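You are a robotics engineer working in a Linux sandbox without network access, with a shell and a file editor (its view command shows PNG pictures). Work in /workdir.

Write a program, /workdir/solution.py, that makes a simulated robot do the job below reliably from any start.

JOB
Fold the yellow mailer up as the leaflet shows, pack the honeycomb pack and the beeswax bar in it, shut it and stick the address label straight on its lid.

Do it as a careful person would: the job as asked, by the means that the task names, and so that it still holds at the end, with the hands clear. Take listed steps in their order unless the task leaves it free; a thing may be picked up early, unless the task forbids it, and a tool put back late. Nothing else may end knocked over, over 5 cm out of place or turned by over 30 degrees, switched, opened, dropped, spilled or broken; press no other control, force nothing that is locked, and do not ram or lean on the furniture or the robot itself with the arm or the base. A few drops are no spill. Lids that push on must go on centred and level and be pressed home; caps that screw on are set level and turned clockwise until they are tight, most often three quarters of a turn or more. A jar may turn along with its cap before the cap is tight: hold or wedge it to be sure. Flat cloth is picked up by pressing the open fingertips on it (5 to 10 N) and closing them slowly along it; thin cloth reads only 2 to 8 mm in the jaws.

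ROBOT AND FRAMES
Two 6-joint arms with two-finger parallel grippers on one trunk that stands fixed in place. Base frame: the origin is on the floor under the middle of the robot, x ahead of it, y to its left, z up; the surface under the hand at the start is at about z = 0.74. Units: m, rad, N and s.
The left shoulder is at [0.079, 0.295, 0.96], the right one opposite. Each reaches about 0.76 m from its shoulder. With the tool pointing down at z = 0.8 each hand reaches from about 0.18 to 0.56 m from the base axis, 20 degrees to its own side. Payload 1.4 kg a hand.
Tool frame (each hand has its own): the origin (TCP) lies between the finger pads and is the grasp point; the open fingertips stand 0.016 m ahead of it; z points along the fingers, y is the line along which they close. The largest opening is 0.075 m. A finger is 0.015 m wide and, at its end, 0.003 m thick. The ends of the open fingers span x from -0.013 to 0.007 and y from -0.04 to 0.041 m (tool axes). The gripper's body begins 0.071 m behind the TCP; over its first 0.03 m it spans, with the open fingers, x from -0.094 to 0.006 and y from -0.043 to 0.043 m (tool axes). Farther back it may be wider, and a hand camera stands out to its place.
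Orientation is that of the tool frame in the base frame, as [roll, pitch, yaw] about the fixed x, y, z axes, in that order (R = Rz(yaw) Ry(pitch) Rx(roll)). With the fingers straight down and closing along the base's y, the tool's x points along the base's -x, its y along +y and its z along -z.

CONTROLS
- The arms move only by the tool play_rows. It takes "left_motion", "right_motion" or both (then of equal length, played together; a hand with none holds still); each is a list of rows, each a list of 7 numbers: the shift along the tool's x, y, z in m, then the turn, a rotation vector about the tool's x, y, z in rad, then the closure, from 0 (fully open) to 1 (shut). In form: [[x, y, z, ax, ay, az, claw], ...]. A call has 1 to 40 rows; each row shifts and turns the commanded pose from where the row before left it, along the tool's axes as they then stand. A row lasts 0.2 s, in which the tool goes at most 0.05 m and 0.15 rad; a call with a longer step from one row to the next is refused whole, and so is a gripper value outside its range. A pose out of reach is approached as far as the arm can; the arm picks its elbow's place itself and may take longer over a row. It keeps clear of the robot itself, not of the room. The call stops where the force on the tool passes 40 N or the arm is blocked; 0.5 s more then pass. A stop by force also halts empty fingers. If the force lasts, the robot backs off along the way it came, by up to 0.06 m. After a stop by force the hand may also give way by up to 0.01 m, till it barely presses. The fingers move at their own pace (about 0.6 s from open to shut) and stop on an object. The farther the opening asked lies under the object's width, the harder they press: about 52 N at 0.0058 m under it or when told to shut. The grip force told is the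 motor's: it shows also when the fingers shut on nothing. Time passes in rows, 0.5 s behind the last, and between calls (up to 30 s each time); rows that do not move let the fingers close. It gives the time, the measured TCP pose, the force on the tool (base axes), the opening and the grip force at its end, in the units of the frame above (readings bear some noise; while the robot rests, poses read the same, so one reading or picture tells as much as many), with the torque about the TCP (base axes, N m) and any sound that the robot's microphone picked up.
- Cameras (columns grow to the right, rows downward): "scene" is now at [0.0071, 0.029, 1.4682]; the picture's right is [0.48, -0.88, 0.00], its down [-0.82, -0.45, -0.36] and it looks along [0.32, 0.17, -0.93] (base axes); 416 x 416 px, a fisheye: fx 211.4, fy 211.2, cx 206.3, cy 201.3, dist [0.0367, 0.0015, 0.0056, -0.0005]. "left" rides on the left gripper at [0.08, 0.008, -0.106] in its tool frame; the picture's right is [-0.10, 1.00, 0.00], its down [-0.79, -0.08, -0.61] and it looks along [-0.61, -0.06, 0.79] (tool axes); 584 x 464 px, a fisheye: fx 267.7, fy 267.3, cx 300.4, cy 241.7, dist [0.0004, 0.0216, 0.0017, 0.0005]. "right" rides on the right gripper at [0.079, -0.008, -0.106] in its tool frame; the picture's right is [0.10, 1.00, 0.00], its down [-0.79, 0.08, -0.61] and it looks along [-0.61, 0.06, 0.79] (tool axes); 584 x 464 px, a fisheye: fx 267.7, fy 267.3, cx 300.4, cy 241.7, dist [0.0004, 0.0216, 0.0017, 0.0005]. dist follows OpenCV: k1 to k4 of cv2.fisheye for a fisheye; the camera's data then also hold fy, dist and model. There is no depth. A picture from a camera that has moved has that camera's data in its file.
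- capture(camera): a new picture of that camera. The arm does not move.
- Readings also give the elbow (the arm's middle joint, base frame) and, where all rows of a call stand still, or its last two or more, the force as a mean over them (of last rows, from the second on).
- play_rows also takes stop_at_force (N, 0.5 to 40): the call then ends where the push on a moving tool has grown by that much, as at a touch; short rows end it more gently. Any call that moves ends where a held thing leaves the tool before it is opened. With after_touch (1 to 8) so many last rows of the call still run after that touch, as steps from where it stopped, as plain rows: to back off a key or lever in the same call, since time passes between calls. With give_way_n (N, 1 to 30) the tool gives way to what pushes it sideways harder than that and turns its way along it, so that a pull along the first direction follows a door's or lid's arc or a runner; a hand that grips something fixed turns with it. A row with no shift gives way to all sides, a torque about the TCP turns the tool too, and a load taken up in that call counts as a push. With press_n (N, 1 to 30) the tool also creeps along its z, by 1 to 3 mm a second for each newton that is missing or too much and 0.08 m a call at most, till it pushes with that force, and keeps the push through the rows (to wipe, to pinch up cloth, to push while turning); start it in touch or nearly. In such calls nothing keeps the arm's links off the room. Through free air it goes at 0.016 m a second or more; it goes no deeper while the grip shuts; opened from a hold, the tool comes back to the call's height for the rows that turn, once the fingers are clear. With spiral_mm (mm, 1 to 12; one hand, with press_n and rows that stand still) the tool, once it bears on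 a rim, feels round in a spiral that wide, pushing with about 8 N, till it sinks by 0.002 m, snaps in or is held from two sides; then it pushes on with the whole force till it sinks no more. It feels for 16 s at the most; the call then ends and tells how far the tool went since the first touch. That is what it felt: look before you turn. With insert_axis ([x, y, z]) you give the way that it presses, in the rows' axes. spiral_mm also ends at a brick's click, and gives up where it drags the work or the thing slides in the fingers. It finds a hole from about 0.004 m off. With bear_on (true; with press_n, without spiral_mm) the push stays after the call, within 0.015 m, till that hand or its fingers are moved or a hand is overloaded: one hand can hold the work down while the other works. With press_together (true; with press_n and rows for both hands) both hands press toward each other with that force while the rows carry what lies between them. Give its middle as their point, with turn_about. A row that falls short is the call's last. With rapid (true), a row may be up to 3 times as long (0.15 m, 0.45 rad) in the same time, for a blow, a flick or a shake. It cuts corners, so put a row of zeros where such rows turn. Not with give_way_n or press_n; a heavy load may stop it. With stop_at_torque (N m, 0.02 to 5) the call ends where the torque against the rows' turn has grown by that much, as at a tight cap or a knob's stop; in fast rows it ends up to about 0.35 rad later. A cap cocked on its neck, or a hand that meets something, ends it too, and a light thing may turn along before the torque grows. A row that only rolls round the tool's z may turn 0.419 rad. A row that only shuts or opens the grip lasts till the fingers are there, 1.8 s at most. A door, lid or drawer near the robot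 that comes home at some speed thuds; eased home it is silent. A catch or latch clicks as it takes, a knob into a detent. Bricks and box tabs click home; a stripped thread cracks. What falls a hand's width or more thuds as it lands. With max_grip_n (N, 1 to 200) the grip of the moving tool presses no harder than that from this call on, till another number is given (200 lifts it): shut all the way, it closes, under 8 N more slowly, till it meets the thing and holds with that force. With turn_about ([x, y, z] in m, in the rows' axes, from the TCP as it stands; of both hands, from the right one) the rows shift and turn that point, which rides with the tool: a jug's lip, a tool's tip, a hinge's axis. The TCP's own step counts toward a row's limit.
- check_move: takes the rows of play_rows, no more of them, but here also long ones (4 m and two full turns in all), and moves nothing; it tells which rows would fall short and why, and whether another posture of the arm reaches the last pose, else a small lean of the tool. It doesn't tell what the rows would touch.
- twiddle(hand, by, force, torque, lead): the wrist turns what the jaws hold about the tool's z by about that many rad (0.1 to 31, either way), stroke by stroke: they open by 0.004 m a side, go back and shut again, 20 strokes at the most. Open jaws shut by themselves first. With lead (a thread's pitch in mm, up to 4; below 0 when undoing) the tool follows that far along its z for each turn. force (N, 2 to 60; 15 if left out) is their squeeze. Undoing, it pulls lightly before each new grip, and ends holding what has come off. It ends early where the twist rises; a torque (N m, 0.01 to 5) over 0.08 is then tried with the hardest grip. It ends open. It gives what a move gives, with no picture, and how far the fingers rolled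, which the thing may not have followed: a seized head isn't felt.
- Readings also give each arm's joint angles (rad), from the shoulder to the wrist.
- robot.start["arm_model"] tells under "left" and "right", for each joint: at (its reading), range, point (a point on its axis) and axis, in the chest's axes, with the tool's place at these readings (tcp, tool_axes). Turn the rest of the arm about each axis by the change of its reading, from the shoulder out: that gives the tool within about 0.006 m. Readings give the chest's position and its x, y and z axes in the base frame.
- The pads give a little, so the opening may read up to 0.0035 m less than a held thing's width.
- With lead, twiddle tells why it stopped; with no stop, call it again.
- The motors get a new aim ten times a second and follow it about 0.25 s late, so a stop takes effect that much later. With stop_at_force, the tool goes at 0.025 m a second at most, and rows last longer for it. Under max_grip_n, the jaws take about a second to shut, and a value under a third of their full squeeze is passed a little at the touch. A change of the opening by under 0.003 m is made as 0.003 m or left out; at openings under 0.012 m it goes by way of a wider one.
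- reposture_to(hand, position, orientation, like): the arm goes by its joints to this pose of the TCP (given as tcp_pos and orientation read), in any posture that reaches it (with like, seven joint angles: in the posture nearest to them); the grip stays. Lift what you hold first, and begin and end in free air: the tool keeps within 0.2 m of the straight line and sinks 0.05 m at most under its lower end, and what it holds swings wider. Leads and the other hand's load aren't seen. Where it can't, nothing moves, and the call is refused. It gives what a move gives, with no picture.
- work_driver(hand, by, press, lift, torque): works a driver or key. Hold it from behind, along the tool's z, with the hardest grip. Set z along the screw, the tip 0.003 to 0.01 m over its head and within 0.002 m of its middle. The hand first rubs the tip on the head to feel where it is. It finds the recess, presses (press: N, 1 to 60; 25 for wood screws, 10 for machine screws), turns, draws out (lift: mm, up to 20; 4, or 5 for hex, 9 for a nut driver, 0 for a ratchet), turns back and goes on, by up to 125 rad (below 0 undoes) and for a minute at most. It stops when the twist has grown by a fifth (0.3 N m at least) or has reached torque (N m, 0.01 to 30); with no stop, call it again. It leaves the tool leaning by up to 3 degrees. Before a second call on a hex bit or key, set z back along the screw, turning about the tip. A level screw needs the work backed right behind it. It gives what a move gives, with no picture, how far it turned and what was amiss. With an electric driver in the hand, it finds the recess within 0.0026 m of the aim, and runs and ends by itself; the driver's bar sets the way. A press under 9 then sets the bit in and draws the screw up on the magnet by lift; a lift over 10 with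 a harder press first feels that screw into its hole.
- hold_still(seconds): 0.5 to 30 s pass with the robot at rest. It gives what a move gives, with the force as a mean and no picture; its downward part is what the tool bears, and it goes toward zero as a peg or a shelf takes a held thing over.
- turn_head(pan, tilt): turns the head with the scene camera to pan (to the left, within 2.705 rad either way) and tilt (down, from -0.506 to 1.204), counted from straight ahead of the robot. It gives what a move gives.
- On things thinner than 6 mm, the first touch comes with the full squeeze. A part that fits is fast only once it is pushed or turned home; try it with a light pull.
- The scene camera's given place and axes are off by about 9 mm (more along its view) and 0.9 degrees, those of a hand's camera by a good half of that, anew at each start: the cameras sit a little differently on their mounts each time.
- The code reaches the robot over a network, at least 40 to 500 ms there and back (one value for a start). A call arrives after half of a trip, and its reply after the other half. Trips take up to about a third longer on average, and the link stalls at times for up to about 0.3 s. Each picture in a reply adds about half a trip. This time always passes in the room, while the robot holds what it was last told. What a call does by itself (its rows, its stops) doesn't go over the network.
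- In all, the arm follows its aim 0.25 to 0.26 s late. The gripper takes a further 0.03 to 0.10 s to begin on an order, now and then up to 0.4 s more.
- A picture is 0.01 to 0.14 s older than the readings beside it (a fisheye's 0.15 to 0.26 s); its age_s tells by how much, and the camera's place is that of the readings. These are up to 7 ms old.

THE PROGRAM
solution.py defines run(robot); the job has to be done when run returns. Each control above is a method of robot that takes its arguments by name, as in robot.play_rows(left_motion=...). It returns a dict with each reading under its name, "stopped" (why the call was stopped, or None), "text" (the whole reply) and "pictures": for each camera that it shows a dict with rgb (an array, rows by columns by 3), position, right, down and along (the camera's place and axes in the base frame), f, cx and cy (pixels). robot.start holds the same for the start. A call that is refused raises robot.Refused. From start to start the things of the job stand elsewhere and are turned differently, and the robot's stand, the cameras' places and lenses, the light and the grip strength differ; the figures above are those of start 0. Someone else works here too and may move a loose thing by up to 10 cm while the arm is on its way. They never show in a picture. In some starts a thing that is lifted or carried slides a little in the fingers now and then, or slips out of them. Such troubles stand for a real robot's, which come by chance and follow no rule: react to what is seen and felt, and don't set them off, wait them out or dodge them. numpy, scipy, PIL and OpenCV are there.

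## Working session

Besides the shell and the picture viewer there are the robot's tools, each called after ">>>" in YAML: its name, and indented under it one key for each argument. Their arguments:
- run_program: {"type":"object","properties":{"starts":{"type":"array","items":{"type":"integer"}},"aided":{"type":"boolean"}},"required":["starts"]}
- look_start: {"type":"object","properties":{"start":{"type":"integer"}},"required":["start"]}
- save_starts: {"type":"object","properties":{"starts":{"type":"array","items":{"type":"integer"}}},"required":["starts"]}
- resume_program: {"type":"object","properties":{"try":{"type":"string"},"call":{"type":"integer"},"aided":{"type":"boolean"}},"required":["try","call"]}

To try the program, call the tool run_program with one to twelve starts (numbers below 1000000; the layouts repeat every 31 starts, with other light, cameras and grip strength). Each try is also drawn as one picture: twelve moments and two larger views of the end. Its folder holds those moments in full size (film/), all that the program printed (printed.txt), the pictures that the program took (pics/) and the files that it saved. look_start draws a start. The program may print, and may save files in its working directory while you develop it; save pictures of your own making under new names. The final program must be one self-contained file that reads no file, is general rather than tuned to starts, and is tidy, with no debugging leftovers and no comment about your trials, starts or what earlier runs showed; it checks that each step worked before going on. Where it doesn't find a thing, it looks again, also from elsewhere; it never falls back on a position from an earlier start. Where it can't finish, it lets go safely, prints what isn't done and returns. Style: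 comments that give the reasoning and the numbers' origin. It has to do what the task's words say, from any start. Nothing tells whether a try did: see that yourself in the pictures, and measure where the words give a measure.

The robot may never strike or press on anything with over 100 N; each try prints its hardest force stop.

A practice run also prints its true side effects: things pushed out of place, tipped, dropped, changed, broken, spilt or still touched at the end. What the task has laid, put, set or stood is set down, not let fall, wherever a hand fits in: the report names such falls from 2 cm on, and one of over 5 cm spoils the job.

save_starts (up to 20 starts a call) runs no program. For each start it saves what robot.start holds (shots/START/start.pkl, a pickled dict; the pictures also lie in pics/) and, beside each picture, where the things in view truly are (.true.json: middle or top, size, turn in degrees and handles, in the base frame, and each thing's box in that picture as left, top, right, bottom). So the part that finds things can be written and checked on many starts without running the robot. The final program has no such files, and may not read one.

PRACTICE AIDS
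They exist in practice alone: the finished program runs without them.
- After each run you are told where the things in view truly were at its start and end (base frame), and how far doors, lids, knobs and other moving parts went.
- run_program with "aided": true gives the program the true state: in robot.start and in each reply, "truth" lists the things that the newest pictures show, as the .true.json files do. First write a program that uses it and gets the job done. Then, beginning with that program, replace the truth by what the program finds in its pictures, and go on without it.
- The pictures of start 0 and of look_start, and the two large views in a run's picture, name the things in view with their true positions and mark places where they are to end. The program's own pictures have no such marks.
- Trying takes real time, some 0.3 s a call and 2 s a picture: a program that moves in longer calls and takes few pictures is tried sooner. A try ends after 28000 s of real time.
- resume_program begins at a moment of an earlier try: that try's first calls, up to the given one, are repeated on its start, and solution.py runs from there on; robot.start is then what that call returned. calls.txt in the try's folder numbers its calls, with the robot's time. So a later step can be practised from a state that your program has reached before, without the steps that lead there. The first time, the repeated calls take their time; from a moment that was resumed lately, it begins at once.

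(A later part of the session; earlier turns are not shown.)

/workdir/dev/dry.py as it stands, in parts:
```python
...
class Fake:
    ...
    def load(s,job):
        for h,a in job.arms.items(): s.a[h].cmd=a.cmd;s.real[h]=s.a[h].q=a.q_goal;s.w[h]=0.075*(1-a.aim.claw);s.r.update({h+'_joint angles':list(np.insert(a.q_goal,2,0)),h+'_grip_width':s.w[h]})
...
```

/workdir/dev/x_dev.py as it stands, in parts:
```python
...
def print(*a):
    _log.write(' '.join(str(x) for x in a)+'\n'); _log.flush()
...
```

```bash
cd /workdir/dev; cat p_plan.py; echo ------; cat x_dev.py; echo ------; cat e_stages.py; echo -----; cat mk.py; echo ----; cat lib.py; echo ---; cat e_survey.py; cat last.sh lg.sh
```

```text
def patches(*rectangles):
    """Points 10 mm apart over some rectangles (x from, x to, y from, y to)."""
    return np.vstack([block(np.linspace(x0, x1, int(abs(x1 - x0) / 10) + 2), np.linspace(y0, y1, int((y1 - y0) / 10) + 2), [0])
                      for x0, x1, y0, y1 in rectangles])


def look_up(image, points):
    col, row = np.moveaxis(np.round(cells(points[..., :2])).astype(int), -1, 0)
    return image[np.clip(row, 0, image.shape[0] - 1), np.clip(col, 0, image.shape[1] - 1)]


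def placed(points, box):
    return points @ box.R.T / 1000 + box.p(0, 0, 0)


# The room that each part of the work takes, in the mailer's axes: the card, and the parts of a hand that are lower than the
# feeder's top (on the right) or the goods' (on the left). The figures follow from the hand's shape and its aims.
BLANK = np.vstack([np.linspace([*a, 0], [*b, 0], 5) for *_, outline in PANELS.values() for a, b in zip(outline, outline[1:] + outline[:1])])
FLAT_WORK = np.r_[BLANK, patches((218, 264, -10, 95), (140, 213, 60, 185), (-272, -218, -45, 50), (-190, -140, 60, 145))]
ROLL_WORK = patches((-130, 330, -65, 60), (220, 300, -168, -65))
LID_WORK = patches((-150, 150, -90, 90))
# The blank turns about a point 50 mm behind the floor's middle, where its enclosing circle is least.
PIVOT = np.array([0, 50, 0])


class Table:
    """The table's top and what stands on it besides the things of the job, as the scene camera shows it."""

    def __init__(self, view, known):
        opened = lambda mask: grown(~grown(~mask, 0.007), 0.007)
        blue = view.map("yellow") < -0.5
        _, parts, stats, _ = cv2.connectedComponentsWithStats(np.uint8(opened(blue)))
        top = fill([RASTER[blue & (parts > 0) & (stats[parts, cv2.CC_STAT_AREA] * CELL ** 2 > 0.01)]])
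        self.inside = distance(~top)
        # card may hang over the front edge; behind the table's middle, whatever is not blue may be the leaflet
        self.other = opened(~blue & ~grown(view.covers(*known), 0.012) & (top | (RASTER[..., 0] > 0.5)))
        rim = RASTER[::4, ::4][(self.other & grown(~self.other, 0.012) & (RASTER[..., 0] < 0.8))[::4, ::4]]
        self.wall = np.vstack([np.c_[rim, np.full(len(rim), TABLE + z)] for z in np.arange(0, 0.28, 0.012)])

    def points(self):
        return self.wall

    def clearance(self, things):
        return distance(self.other | fill(body for thing in things for body in thing.bodies()))

    def station(self, work, fixed, loose, near, spread):
        """A place for the mailer, its front toward the robot: near a wanted one, with room for the work and on the table."""
        free, goods = self.clearance(fixed), [distance(fill(thing.bodies())) for thing in loose]

        def cost(box):
            points = placed(work, box)
            short = max(0.018 - look_up(free, points).min(), 0.025 - look_up(self.inside, box.p(0, -81, 0)), 0)
            return (np.sum(((np.array([box.x, box.y]) - near) / spread) ** 2) + (short / 0.004) ** 2 + 30 * np.mean(look_up(free, points) == 0) * 100
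                    + sum(0.7 * (look_up(good, points).min() < 0.025) for good in goods))

        return min((Box(x, y, -90) for x in np.arange(0.38, 0.451, 0.005) for y in np.arange(-0.12, 0.261, 0.005)), key=cost)


class Route:
    """The cheapest ways to slide and turn the flat blank to a goal, on a grid of 2 cm and 10 degrees."""

    STEP = np.array([0.02, 0.02, 10])
    MOVES = np.array([move for move in np.ndindex(3, 3, 3) if move != (1, 1, 1)]) - 1
    # a turn of 10 degrees takes the fingertips about 3 cm
    LENGTHS = np.linalg.norm(MOVES * [0.02, 0.02, 0.03], axis=1)

    def __init__(self, table, fixed, loose, goal):
        self.goal, self.first = goal, np.r_[goal.p(*PIVOT)[:2], goal.yaw] - self.STEP * [10, 18, 0]
        free, goods = table.clearance(fixed), distance(fill(body for thing in loose for body in thing.bodies()))
        middles = (np.stack(np.meshgrid(range(21), range(37), indexing="ij"), -1) * 0.02 + self.first[:2])
        cost = np.zeros((21, 37, 36))
        for k in range(36):
            points = middles[:, :, None] + ((BLANK - PIVOT) @ rz(goal.yaw + 10 * k).T)[:, :2] / 1000
            near = np.maximum(0.045 - look_up(free, points).min(2), 0) / 0.01
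            hanging = np.maximum(np.mean(look_up(table.inside, points) == 0, 2) - 0.05, 0) / 0.05
            far = np.maximum(np.linalg.norm((middles - [0.43, 0]) * [1, 0.5], axis=2) - 0.08, 0) / 0.03
            cost[..., k] = 1 + near ** 3 + 1000 * np.mean(look_up(free, points) == 0, 2) + hanging ** 2 + far ** 2 + (look_up(goods, points).min(2) < 0.03)
        cost[[0, -1]] = cost[:, [0, -1]] = 1e6
        self.cost, self.togo = cost, np.full(cost.shape, np.inf)
        self.togo[10, 18, 0] = 0
        for _ in range(70):
            for move, length in zip(self.MOVES, self.LENGTHS):
                self.togo = np.minimum(self.togo, np.roll(self.togo, -move, (0, 1, 2)) + cost * length)

    def poses(self, box):
        """The blank's poses from where it is to the goal."""
        here = np.r_[box.p(*PIVOT)[:2], box.yaw]
        node, path = np.clip(np.round((here - self.first) / self.STEP).astype(int), [1, 1, -999], [19, 35, 999]), [here]
        index = lambda node: tuple(np.transpose(node % self.cost.shape))
        while self.togo[index(node)] > 0:
            node = node + self.MOVES[np.argmin(self.togo[index(node + self.MOVES)] + self.cost[index(node)] * self.LENGTHS)]
            path.append(self.first + node * self.STEP)
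        path = np.array(path[:max(len(path) - 1, 1)] + [self.first + node * self.STEP])
        path[1:-1] = (path[:-2] + path[1:-1] + path[2:]) / 3
        return [box.at(*(np.array([x, y]) - (rz(yaw) @ PIVOT)[:2] / 1000), yaw) for x, y, yaw in path]
------

import pickle, os, base64
np.set_printoptions(precision=1, suppress=True, linewidth=170)
_log=open('log.txt','w')
def print(*a):
    _log.write(' '.join(str(x) for x in a)+'\n'); _log.flush()
CAL23= {'left': [-0.00859, -0.00335, 0.0029, -0.00616, -0.035, -0.03432, 0.01141, -0.00484, 0.00382, -0.00326, -0.00169, -0.0, -0.01266, -0.0008, 0.00595, 0.0024, -0.00246, 0.00248], 'right': [0.00056, 0.00233, 0.00771, 0.01328, -0.00236, -0.02443, -0.01015, -0.00852, 0.00025, 0.00671, 0.00073, 0.00116, -0.00323, -0.00493, -0.00214, 0.00082, -0.00023, -0.00127]}
def pname(n):
    n=n[14:]
    return {'front wall':'front','back wall':'back','tuck flap':'tuck'}.get(n) or n.replace('lid wing','wing').replace('wall top','top').replace(' wall','')
def short(n): return n if ' ' not in n else n[0].upper()+''.join(w[0] for w in n.split()[1:])
class Dev:
    keys=set(); first=0; true=None; shown={}; rec=[]; calls=0; job=None; extra=''
def read_truth(reply):
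    T=reply.get('truth')
    if not T: return
    if Dev.true is None: Dev.true=Box(0,0,0)
    B=Dev.true; P=[];Q=[]
    for t in T:
        if t['name']=='yellow mailer': B.x,B.y=t['centre'][:2]; B.yaw=t['yaw']; B.tilt=t['tilt']; P.append((0,0)); Q.append(t['centre'][:2])
        elif 'now' in t: B.angles[pname(t['name'])]=t['now']
    fr=B.frames()
    for t in T:
        if 'now' in t:
            n=pname(t['name']); R,o=fr[n]; a=PANELS[n][1]
            if n in('front','back','lid','tuck') or n.split()[1] in('outer','top','inner'): P.append((R@[*a,0]+o)[:2]/1000); Q.append(t['pivot'][:2])
    if len(P)>=4:
        P=np.array(P)@[1,1j];Q=np.array(Q)@[1,1j]; r=np.sum((Q-Q.mean())*np.conj(P-P.mean())); r/=abs(r); o=Q.mean()-r*P.mean()
        B.x,B.y,B.yaw=o.real,o.imag,np.degrees(np.angle(r))
def snap(job,q,w):
    b=Dev.true or job.box
    if b: Dev.rec.append(dict(q=q,w=w,box=(b.x,b.y,b.yaw,dict(b.angles)),tag=job.tag))
class Spy:
    def __init__(s,r): s.r=r; s.start=r.start; s.Refused=r.Refused
    def __getattr__(s,n):
        def f(**k):
            o=getattr(s.r,n)(**k); Dev.calls+=1; read_truth(o)
            for l in o['text'].split('\n'):
                if any(w in l for w in('sound','heard','click','thud','slip','left the')): print('  >>',l[:200])
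            if Dev.job and n!='capture':
                for q,w in o.get('trace',[({h:np.array(o[h+'_joint angles'])[JOINTS] for h in HANDS},{h:o[h+'_grip_width'] for h in HANDS})]): snap(Dev.job,q,w)
            return o
        return f
def show(job,tag,*hands):
    B=Dev.true
    if B is None: return
    o=[f'{len(Dev.rec)-1} {tag}']; M=job.box
    for h in hands:
        a=job.arms[h]; o.append(f"{h[0]}:{M.local(a.where())} lag{M.R.T@(a.where()-a.aim.p)*1000} F{M.R.T@a.force}"+(f" w{a.width*1000:.1f} g{job.rig.reply[h+'_finger_force']:.0f}" if job.rig.reply[h+'_finger_force']>1 else ''))
    d=M.local(B.p(0,0,0)); dy=(B.yaw-M.yaw+180)%360-180
    if np.hypot(*d[:2])>1.5 or abs(dy)>0.7: o.append(f'M({d[0]:.0f},{d[1]:.0f},{dy:.0f})')
    if getattr(B,'tilt',0): o.append(f'tilt{B.tilt}')
    for n,v in B.angles.items():
        if abs(v-Dev.shown.get(n,0))>=1.5: o.append(f'{short(n)}={v:.0f}'); Dev.shown[n]=v
    print(*o)
Job.show=show
def true_locate(job):
    job.rig.robot.capture(camera='scene')
    if Dev.true:
        if job.box: job.show('located')
        job.box=Box(Dev.true.x,Dev.true.y,Dev.true.yaw,Dev.true.angles)
def save_state(job,name):
    st=dict(calls=Dev.calls,true=Dev.true and vars(Dev.true),box=job.box and vars(job.box),shown=Dev.shown,
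            things={k:vars(v) for k,v in job.things.items()},more={k:v for k,v in vars(job).items() if k not in('rig','arms','box','eyes','things')},eyes={k:v for k,v in vars(job.eyes).items() if k not in('rig','job')} if hasattr(job,'eyes') else None,
            arms={h:{k:(vars(v) if k=='aim' else v) for k,v in vars(a).items()} for h,a in job.arms.items()})
    pickle.dump(st,open(f'state_{name}.pkl','wb'))
def mk(cls,d):
    o=cls.__new__(cls); vars(o).update(d); return o
EXPECT=dict(rbe=['right back ear'],lbe=['left back ear'],lfe=['left front ear'],rfe=['right front ear'],front=['front'],lr=['left inner'],rr=['right inner'],rw=['right wing'],lw=['left wing'])
def run(robot):
    t0=time.time(); robot=Spy(robot); st=STATE and pickle.loads(base64.b64decode(STATE))
    if st and 'arm_model' not in robot.start: robot.start['arm_model']=MODEL; robot.start.setdefault('chest position',[0,0,0.96])
    job=Job(robot); Dev.job=job
    if st:
        Dev.first=Dev.calls=st['calls']; Dev.true=st['true'] and mk(Box,st['true']); job.box=st['box'] and mk(Box,st['box']); Dev.shown=st['shown']; vars(job).update(st['more']); job.things={k:mk(Thing,v) for k,v in st.get('things',{}).items()}
        if st.get('eyes'): vars(job.eyes).update(st['eyes'])
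        for h,d in st['arms'].items(): vars(job.arms[h]).update(d); job.arms[h].aim=mk(Aim,d['aim'])
        if getattr(robot.r,'dry',0)==1: robot.r.load(job); Dev.true=None
    try:
        for name,f in stages(job):
            if name not in RUN: continue
            save_state(job,name); job.tag=name; print('==',name,job.rig.reply['time'],Dev.calls,round(time.time()-t0)); f()
            if Dev.true and name in EXPECT:
                bad=[(k,Dev.true.angles[k]) for k in EXPECT[name] if Dev.true.angles[k]<70]
                if bad: print('FAILED',bad); break
        save_state(job,'end')
    finally:
        pickle.dump(dict(rec=Dev.rec,err={h:a.err for h,a in job.arms.items()}),open('rec.pkl','wb'))
------
def stages(job):
    def things():
        for n,(x,y,yaw,*size) in dict(feeder=(0.421,-0.353,-125,120,118,76),label=(0.385,-0.329,-125,50,80,76),bar=(0.333,0.31,158,75,32,20),pack=(0.346,0.441,-119,84,57,27)).items():
            if not isinstance(job.things.get(n),Thing): job.things[n]=Thing(x,y,yaw,size)
    things()
    def init():
        for h in HANDS: job.arms[h].err=np.array(CAL23[h]); job.rig.anchor(h)
        job.rig.robot.turn_head(pan=0,tilt=1.2)
        job.box=Box(0.359,-0.012,-89.3)
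        things()
        job.park()
    def L(f,*a): return lambda:(true_locate(job),f(*a))
    def turn(x,y,yaw):
        while True:
            b=job.box; m0=b.p(0,40,0); m1=Box(x,y,yaw).p(0,40,0); P=[]; n=np.ceil(abs(yaw-b.yaw)/50+1e-6)
            for t in np.linspace(0,1/n,7)[1:]:
                a=b.yaw+(yaw-b.yaw)*t; c=m0+(m1-m0)*t-rz(a)@[0,0.04,0]; P.append((c[0],c[1],a))
            job.drag(P); true_locate(job)
            if n==1: break
        job.park()
    def shift():
        job.pinch_wall('left'); job.let_go('right'); job.park('right'); job.carry('left',0.39,0.07,-90); job.bear_down('left')
    def spy(target,beside,dist=0.09):
        C=[]
        for down in(20,30,40,50):
            for az in(-110,-100,-90,-80,-70,-60):
                for roll in(60,-60,90,-90,110,-110):
                    z=rz(az)@ry(down)@X;x=rot(z*np.radians(roll))@unit(-UP+z*z[2]);C.append(Aim(target-z*dist-x*0.035,np.c_[x,cross(z,x),z],0))
        job.travel('left',job.room('left',beside=beside).best(C,lambda a:[a]))
    def pic(tag):
        r=job.rig.robot.capture(camera='left');job.show(tag,'right')
        t=[t for t in r.get('truth',[]) if t['name']=='address label']
        if t: print('   label',t[0]['centre'],t[0]['yaw'],t[0]['tilt'],t[0]['foot_top_z'],t[0]['size'])
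    def label():
        L=Thing(0.385,-0.329,-125,(50,80,1),0.815);g=job.rig
        def grip(y,z,tilt,opening,cam=None):
            R=rz(L.yaw)@tool(Y,(cam or way)*X,90-tilt,0); return Aim(L.p(0,y,z),R,claw(opening))
        way=job.room('right',but=['label','feeder']).best((1,-1),lambda c:[grip(-22,2,45,36,c)])
        spy(L.p(0,-15,15),[grip(-22,2,45,36),grip(-35,90,45,0)],0.1)
        a=grip(-22,2,45,36)
        job.travel('right',a.but(-a.R[:,2]*0.04));pic('before')
        g.go('right',a,step=0.012,rest=1);pic('at')
        g.go('right',a.but(claw=claw(16)),rest=1);pic('half')
        g.go('right',a.but(claw=1),rest=1);pic('shut')
        for y,z in((-25,10),(-30,25),(-35,50),(-35,90)):
            g.go('right',grip(y,z,45,0),step=0.006,rest=1);pic(f'lift{z}')
        g.wait(2);pic('hang')
    def lay():
        g=job.rig;box=job.box;A=job.arms['right'];top=61.5
        def scn(tag,*h):
            job.show(tag,*h)
            r=job.rig.robot.capture(camera='left')
            t=[t for t in r.get('truth',[]) if t['name']=='address label']
            if t: print('   label',box.local(np.array(t[0]['centre'])),round(t[0]['yaw']-box.yaw),t[0]['tilt'],(np.array(t[0]['foot_top_z'])-0.74)*1000)
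        tip,R=A.pose();c=(np.array([0.370,-0.316,0.883])-tip)@R*1000;print('in hand',c);out=c[2]+40
        way=np.sign(R[:,0]@rz(-125)@X)
        def grip(y,z,tilt,opening=0): return Aim(box.p(21,y,top+z),box.R@tool(Y,way*X,90-tilt,0),claw(opening))
        T=40;first=grip(40-out*np.cos(np.radians(T+4)),out*np.sin(np.radians(T+4))+15,T);last=grip(40-out+1.5,8,T)
        room=job.room('left',beside=[last.but(claw=claw(14))],but=['lid','left wing','right wing','tuck'])
        C=[Aim(box.p(15,24,top),box.R@tool(rz(yaw)@Y,rz(yaw)@-X,0,pitch),1,TIP+[0.006,0,0]) for pitch in(30,40,50) for yaw in(0,-15,-30)]
        dab=room.best(C,lambda a:[a,a.but(-a.R[:,2]*0.05)]);print(dab.R)
        job.travel('left',dab.but(-dab.R[:,2]*0.11+box.R@Y*0.02,claw=0))
        job.travel('right',first);scn('over','right')
        g.go('right',first.but(-UP*0.015),step=0.005,rest=1);scn('touch','right')
        for z in(25,10):
            g.go('right',grip(40-np.sqrt(out**2-1.15*z*z),z,T),step=0.004,rest=1);scn(f'z{z}','right')
        g.go('left',dab.but(-dab.R[:,2]*0.02),rest=1);g.go('left',dab,dab.but(push=-UP*12),step=0.005,rest=2);scn('dab','left','right')
        a=A.aim;g.go('right',a.but(a.R[:,1]*np.sign(a.R[2,1])*0.006,claw=claw(12)),rest=2);scn('open','right')
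        a=A.aim
        for d in(8,16,26,40):
            g.go('right',a.but(box.R@-Y*d/1000),step=0.004,rest=1);scn(f'back{d}','right','left')
        job.park('right');g.go('left',dab,dab.but(UP*0.02));scn('off','left')
        for y in(-28,-3):
            d=dab.but(box.R@Y*(y-24)/1000);g.go('left',d.but(UP*0.02));g.go('left',d,d.but(push=-UP*10),step=0.008,rest=2);scn(f'dab{y}','left');g.go('left',d,d.but(UP*0.02))
        scn('end','left')
    return [('init',init),('drag',L(turn,0.395,0.01,-90)),('rbe',L(job.back_ear,'right')),('cf',L(job.crack_front)),('front',L(job.front)),('lfe',L(job.front_ear,'left')),('lbe',L(job.back_ear,'left')),
      ('lc',L(job.crack_side,'left')),('swap',L(job.park,'right')),('rfe',L(job.front_ear,'right')),('rc',L(job.crack_side,'right')),
      ('raise',L(job.raise_back)),('lr',L(job.roll,'left')),('shift',L(shift)),('rr',L(job.roll,'right')),('go',L(lambda:(job.let_go('left'),job.park()))),('pack',L(job.pack)),
      ('rw',L(job.wing,'right')),('lw',L(job.wing,'left')),('tuck',L(job.tuck)),('close',L(job.close)),('look',L(job.show,'end')),('label',label),('lay',lay)]
-----
"""mk.py FROM TO [RUN [STATE]] : build dev solution running stages FROM..TO, resuming from RUN's state"""
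import sys,re,glob,base64,pickle,os
os.chdir('/workdir/dev')
src=''.join(open(f).read() for f in('p_core.py','p_box.py','p_see.py','p_plan.py','p_ops.py','x_dev.py','e.py') if os.path.exists(f))
names=re.findall(r"\('(\w+)',",src[src.rindex('return [('):])
run=names[names.index(sys.argv[1]):names.index(sys.argv[2])+1]
state=None;model=None
if len(sys.argv)>3:
    d=glob.glob(f'/workdir/runs/{int(sys.argv[3]):03d}_*')[0];b=open(f'{d}/state_{sys.argv[4] if len(sys.argv)>4 else sys.argv[1]}.pkl','rb').read();state=base64.b64encode(b).decode()
    print('resume',os.path.basename(d),'call',pickle.loads(b)['calls']);model=pickle.load(open('/workdir/shots/23/start.pkl','rb'))['arm_model']
open('../solution.py','w').write(src+f'\nRUN={run}\nSTATE={state!r}\nMODEL={model!r}\n')
----
import pickle,json,glob,sys,time,numpy as np,cv2
from PIL import Image
for _f in('p_core.py','p_box.py','p_see.py','p_plan.py'): exec(compile(open('/workdir/dev/'+_f).read(),_f,'exec'))
from util import sheet,truth,start,load
np.set_printoptions(precision=1,suppress=True,linewidth=170)
def rawview(p): return View(p,np.array(p['position']),Rotation.from_matrix(np.c_[p['right'],p['down'],p['along']]).as_matrix())
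def draw(v,*things,k=2,crop=None):
    im=cv2.resize(v.lens['rgb'],None,fx=k,fy=k,interpolation=cv2.INTER_CUBIC)
    for t in things:
        mix,at,n=v.outline(t.bodies())
        for a in at: cv2.circle(im,tuple(np.int32(((a+.5)*k-.5)*16)),12,(255,0,0),-1,cv2.LINE_AA,4)
    return im if crop is None else im[crop[1]*k:crop[3]*k,crop[0]*k:crop[2]*k]
def wrap(a,m=360): return (a+m/2)%m-m/2
---
def stages(job):
    g=job.rig;data=[]
    def pic(cam):
        r=g.robot.capture(camera=cam)
        data.append(dict(cam=cam,pic=r['pictures'][cam],truth=r.get('truth'),q={h:a.exact_q() for h,a in job.arms.items()},pose={h:(a.p,a.R) for h,a in job.arms.items()},w={h:a.width for h,a in job.arms.items()}))
        pickle.dump(dict(start={k:v for k,v in g.robot.start.items() if k!='pictures'},data=data),open('survey.pkl','wb'))
        for t in r.get('truth',[]):
            if 'centre' in t and 'size' in t and 'mailer' not in t['name'] and 'label' != t['name'][-5:]:
                job.things[t['name']]=Thing(*t['centre'][:2],t['yaw'],np.array(t['size'])*1000)
    stow=lambda h:Aim([0.2,-SIGN[h]*0.53,0.98],rz(-SIGN[h]*40)@DOWN,1)
    def init():
        for h in HANDS: g.anchor(h)
        g.robot.turn_head(pan=0,tilt=1.2)
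        g.move({h:[job.arms[h].aim.but(UP*0.03,claw=1),Aim([0.3,-SIGN[h]*0.36,0.99],DOWN,1),stow(h)] for h in HANDS},step=0.049,rest=2)
        pic('scene');T=Dev.true;job.box=Box(T.x,T.y,T.yaw)
    def cal():
        rng=np.random.default_rng(1)
        for h in HANDS:
            arm=job.arms[h];room=job.room(h);A=[]
            mid=job.box.p(0,50,0)
            out=np.degrees(np.arctan2(*(mid-arm.point[0])[1::-1]))
            while len(A)<12:
                az=out+rng.uniform(-80,80);R=rz(az)@tool(Y,-X,rng.uniform(-30,30),rng.uniform(0,40))
                cam=mid+rng.uniform(-.05,.05,3)*[1,1,0]-R@unit([-0.35,0,1])*rng.uniform(0.22,0.34)
                a=Aim(cam-R@([0.08,0,-0.106]-TIP),R,1);q=arm.posture(a)
                if q is not None and a.p[2]>0.82 and room.at(q,1)>=1: A.append((q,a))
            while A:
                A.sort(key=lambda x:np.abs(x[0]-arm.q_goal).max());q,a=A.pop(0)
                job.travel(h,a);g.wait(0.5);pic(h)
            job.travel(h,stow(h))
        pic('scene')
    return [('init',init),('cal',cal)]
ls -d /workdir/runs/*|sort -V|tail -${1:-1}
# compact log of the newest run
cat $(/workdir/dev/last.sh)/log.txt | grep -v "^pitch\|^hold\|touch\| let \|located$" | sed -E 's/([0-9])\.[0-9]? /\1 /g; s/([0-9])\.[0-9]?\]/\1]/g; s/\[ +/[/g; s/ +/ /g; s/ \]/]/g; s/ w0 g3[0-9]//g' | cut -c1-${1:-170}
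```

```bash
cd /workdir/dev; cat util.py | head -50; python3 - <<'E'
import json,glob,re
import numpy as np
for s in range(31):
    f=glob.glob(f'/workdir/shots/{s}/**/*scene*.true.json',recursive=True)
    if not f: continue
    T=json.load(open(f[0]))
    T=T if isinstance(T,list) else T.get('things',T)
    if s==0: print([t['name'] for t in T])
    d={t['name']:t for t in T}
    l=d.get('address label')
    print(s, l and (np.round(np.array(l['centre'])*1000), l['yaw']), end=' | ')
E
cat dry.py; cat view.py | head -30
```

```text
import json,pickle,numpy as np,cv2
from PIL import Image
def load(path):
    j=json.load(open(path.replace('.png','.json')))
    p={k:(np.array(v) if isinstance(v,list) else v) for k,v in j.items()}
    p['rgb']=np.array(Image.open(path).convert('RGB'))
    return p
def project(p,P):
    P=np.asarray(P,float)
    d=P-p['position']
    x=d@p['right'];y=d@p['down'];z=d@p['along']
    r=np.hypot(x,y);th=np.arctan2(r,z);k=p['dist'];t2=th*th
    td=th*(1+t2*(k[0]+t2*(k[1]+t2*(k[2]+t2*k[3]))))
    s=td/np.maximum(r,1e-9)
    return np.stack([p['cx']+p['f']*x*s,p['cy']+p['fy']*y*s],-1)
def ray(p,uv):
    uv=np.asarray(uv,float)
    x=(uv[...,0]-p['cx'])/p['f'];y=(uv[...,1]-p['cy'])/p['fy']
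    td=np.hypot(x,y);th=td.copy();k=p['dist']
    for _ in range(10):
        t2=th*th
        th=td/(1+t2*(k[0]+t2*(k[1]+t2*(k[2]+t2*k[3]))))
    s=np.sin(th)/np.maximum(td,1e-9)
    return (x*s)[...,None]*p['right']+(y*s)[...,None]*p['down']+np.cos(th)[...,None]*p['along']
def hit(p,uv,z):
    r=ray(p,uv);t=(z-p['position'][2])/r[...,2]
    return p['position']+r*t[...,None]
def rect(p,o,ex,ey,w,h,res):
    u,v=np.meshgrid((np.arange(w)-w/2)*res,(np.arange(h)-h/2)*res)
    P=np.array(o)+u[...,None]*np.array(ex)+v[...,None]*np.array(ey)
    m=project(p,P).astype(np.float32)
    return cv2.remap(p['rgb'],m[...,0],m[...,1],cv2.INTER_CUBIC)
def truth(s):
    T={}
    for c in ['scene','left','right']:
        for t in json.load(open(f'/workdir/shots/{s}/pics/000_{c}.true.json'))['things']: T[t['name']]=t
    return T
def start(s): return pickle.load(open(f'/workdir/shots/{s}/start.pkl','rb'))
def sheet(ims,cols,path,scale=1):
    ims=[np.array(Image.open(m).convert('RGB')) if isinstance(m,str) else m for m in ims]
    if scale!=1: ims=[cv2.resize(m,None,fx=scale,fy=scale,interpolation=cv2.INTER_AREA if scale<1 else cv2.INTER_CUBIC) for m in ims]
    h=max(m.shape[0] for m in ims);w=max(m.shape[1] for m in ims)
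    W=np.zeros((h*((len(ims)+cols-1)//cols),w*cols,3),np.uint8)
    for i,m in enumerate(ims): W[i//cols*h:i//cols*h+m.shape[0],i%cols*w:i%cols*w+m.shape[1]]=m
    Image.fromarray(W).save(path)
['yellow mailer', 'honeycomb pack', 'yellow mailer inside', 'beeswax bar', 'address label', 'yellow mailer right lid wing', 'yellow mailer right front ear', 'yellow mailer right back ear', 'yellow mailer front wall', 'yellow mailer right outer wall', 'yellow mailer lid', 'yellow mailer right wall top', 'yellow mailer back wall', 'yellow mailer right inner wall', 'yellow mailer tuck flap', 'yellow mailer left front ear']
0 (array([ 436., -332.,  815.]), -115.0) | 1 (array([ 377., -308.,  815.]), -109.0) | 2 (array([ 629., -254.,  815.]), -87.0) | 3 (array([ 438., -233.,  815.]), -81.0) | 4 (array([ 427., -411.,  815.]), -71.0) | 5 (array([ 432., -396.,  815.]), -102.0) | 6 (array([ 408., -382.,  815.]), -119.0) | 7 (array([ 345., -260.,  815.]), -75.0) | 8 (array([ 326., -194.,  815.]), -73.0) | 9 (array([ 460., -429.,  815.]), -55.0) | 10 (array([ 386., -244.,  815.]), -74.0) | 11 (array([ 473., -472.,  815.]), -70.0) | 12 (array([ 348., -255.,  815.]), -64.0) | 13 (array([ 419., -298.,  815.]), -80.0) | 14 (array([ 581., -204.,  815.]), -89.0) | 15 (array([ 343., -415.,  815.]), -104.0) | 16 (array([ 539., -226.,  815.]), -103.0) | 17 (array([ 496., -329.,  815.]), -62.0) | 18 (array([ 368., -269.,  815.]), -56.0) | 19 (array([ 382., -352.,  815.]), -81.0) | 20 (array([ 471., -224.,  815.]), -101.0) | 21 (array([ 519., -328.,  815.]), -96.0) | 22 (array([ 337., -225.,  815.]), -120.0) | 23 (array([ 385., -329.,  815.]), -125.0) | 24 (array([ 518., -302.,  815.]), -61.0) | 25 (array([ 482., -247.,  815.]), -115.0) | 26 (array([ 316., -281.,  815.]), -102.0) | 27 (array([ 313., -221.,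  815.]), -92.0) | 28 (array([ 511., -285.,  815.]), -106.0) | 29 (array([ 535., -334.,  815.]), -63.0) | 30 (array([ 464., -398.,  815.]), -104.0) | """kinematic stand-in for the robot: checks reach, row limits and clearances"""
import sys,os,pickle,importlib.util,numpy as np
from scipy.spatial.transform import Rotation as Rot
os.makedirs('/tmp/dry',exist_ok=True);os.chdir('/tmp/dry')
def loadsol(path='/workdir/solution.py'):
    sp=importlib.util.spec_from_file_location('sol',path);m=importlib.util.module_from_spec(sp);sp.loader.exec_module(m);return m
class Fake:
    dry=1
    class Refused(Exception): pass
    def __init__(s,S,start):
        s.S=S;s.start=start;s.r=dict(start,text='');s.t=0;s.n=0
        s.a={h:S.Arm(h,start) for h in('left','right')};s.w={h:0.075 for h in s.a};s.real={h:a.q for h,a in s.a.items()}
        row=S.Arm.row;s.plan={h:[] for h in s.a}
        def spy(a,aim):
            o=row(a,aim);s.plan[a.name].append((o,a.q_goal,aim));return o
        S.Arm.row=spy
    def load(s,job):
        for h,a in job.arms.items(): s.a[h].cmd=a.cmd;s.real[h]=s.a[h].q=a.q_goal;s.w[h]=0.075*(1-a.aim.claw);s.r.update({h+'_joint angles':list(np.insert(a.q_goal,2,0)),h+'_grip_width':s.w[h]})
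    def play_rows(s,left_motion=None,right_motion=None,**k):
        s.n+=1;M={h:r for h,r in(('left',left_motion),('right',right_motion)) if r};n=len(left_motion or right_motion);assert n<=40;tr=[]
        for i in range(n):
            for h,rows in M.items():
                r=np.array(rows[i]);assert np.linalg.norm(r[:3])<=0.05 and np.linalg.norm(r[3:6])<=0.15 and 0<=r[6]<=1,r
                a=s.a[h];p,R=a.cmd;p=p+R@r[:3];R=R@s.S.rot(r[3:6]);a.cmd=(p,R);s.w[h]=0.075*(1-r[6])
                for o,q,aim in s.plan[h]:
                    if o is rows[i]: s.real[h]=q;a.last=aim
            tr.append((dict(s.real),dict(s.w)))
        for h in M:
            a=s.a[h];q=list(s.real[h]);p,R=a.chain(s.real[h])[:2];q.insert(2,0);z=a.last.p[2]
            s.r.update({h+'_tcp_pos':list(p),h+'_orientation':list(Rot.from_matrix(R).as_euler('xyz')),h+'_joint angles':q,h+'_grip_width':s.w[h],h+'_wrist_force':list(np.array([0,0,max(0,(0.7425-z)*3000)])-a.last.push)})
            s.plan[h]=s.plan[h][-200:]
        s.t+=0.2*n+0.8;s.r.update(stopped=None,time=s.t);return dict(s.r,trace=tr[::-2][::-1])
    def reposture_to(s,**k): return dict(s.r)
    def hold_still(s,seconds): s.t+=seconds;return dict(s.r)
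    def turn_head(s,**k): return dict(s.r)
    def capture(s,camera): return dict(s.r)
if __name__=='__main__':
    S=loadsol();f=Fake(S,pickle.load(open(f'/workdir/shots/{sys.argv[1]}/start.pkl','rb')))
    S.run(f);print('time',round(f.t),'calls',f.n)
    os.system('grep "reach" log.txt | head -12; python3 /workdir/dev/view.py /tmp/dry')
"""offline: clearance check and drawing of recorded states (list of dict(q={h:q},w={h:w},box=(x,y,yaw,angles),tag))"""
import sys,pickle,numpy as np,cv2
from scipy.spatial import cKDTree,ConvexHull
G={}
exec(open('/workdir/dev/p_core.py').read()+open('/workdir/dev/p_box.py').read(),G)
def bx(x,y,z): return np.array([[a,b,c] for a in x for b in y for c in z],float)
def cyl(a,b,r):
    a=np.array(a,float);b=np.array(b,float);d=(b-a)/np.linalg.norm(b-a);u=np.cross(d,[.3,.5,.8]);u/=np.linalg.norm(u);v=np.cross(d,u)
    c=np.array([r*(np.cos(t)*u+np.sin(t)*v) for t in np.arange(8)*np.pi/4]);return np.r_[a+c,b+c]
F1=np.array([[6,0,16],[6,3,16],[-6,0,16],[-6,3,16],[6,0,-55],[6,22,-55],[-60,0,-35],[-60,24,-35],[-60,0,-55],[-60,28,-55]],float)
F2=np.array([[6,0,-55],[6,22,-55],[-60,0,-35],[-60,24,-35],[-100,0,-45],[-100,28,-45],[-100,0,-71],[-100,28,-71],[6,0,-71],[6,22,-71]],float)
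def cloud(V,d):
    H=ConvexHull(V);o=[]
    for s in H.simplices:
        a,b,c=V[s];n=int(max(np.linalg.norm(b-a),np.linalg.norm(c-a),np.linalg.norm(c-b))/d)+1
        o+=[a+(b-a)*i/n+(c-a)*j/n for i in range(n+1) for j in range(n+1-i)]
    o=np.array(o);return o[np.unique(np.round(o/(d*.7)),axis=0,return_index=True)[1]]
FIX=lambda s:[bx((-94,6),(-43,43),(-101,-71)),cyl((-44,0,-101),(-44,0,-200),33),cyl((-10,0,-100),(80,8*s,-122),9),bx((68,98),(8*s-15,8*s+15),(-136,-104))]
FC=np.r_[cloud(F1,4),F1,cloud(F2,7)];XC={s:np.vstack([cloud(V,8) for V in FIX(s)]) for s in(1,-1)}
def hand(arm,q,w,cl=False):
    p,R,ax,pt=arm.true_chain(q);s=1 if arm.name=='left' else -1;T=lambda V:p*1000+V@R.T;pt=pt*1000
    fg=lambda V:[T((V+[0,w*500,0])*[1,k,1]) for k in(1,-1)]
    links=[cyl(pt[3]-ax[3]*38,pt[3]+ax[3]*38,33),cyl(pt[4]-ax[4]*70,pt[4]+ax[4]*20,30),cyl(pt[3],pt[2]+(pt[3]-pt[2])*.05+[0,0,40],30),cyl(pt[1],pt[2],32)]
    if cl:
        L=[a+(b-a)*t for V in links[:3] for a,b in zip(V[:8],V[8:]) for t in np.linspace(0,1,10)]
        return np.vstack(fg(FC)+[T(XC[s]),L])
    return fg(F1)+fg(F2)+[T(V) for V in FIX(s)]+links
def panels(box):
    fr=box.frames();o={}
    for n,(_,_,_,P) in G['PANELS'].items():
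```

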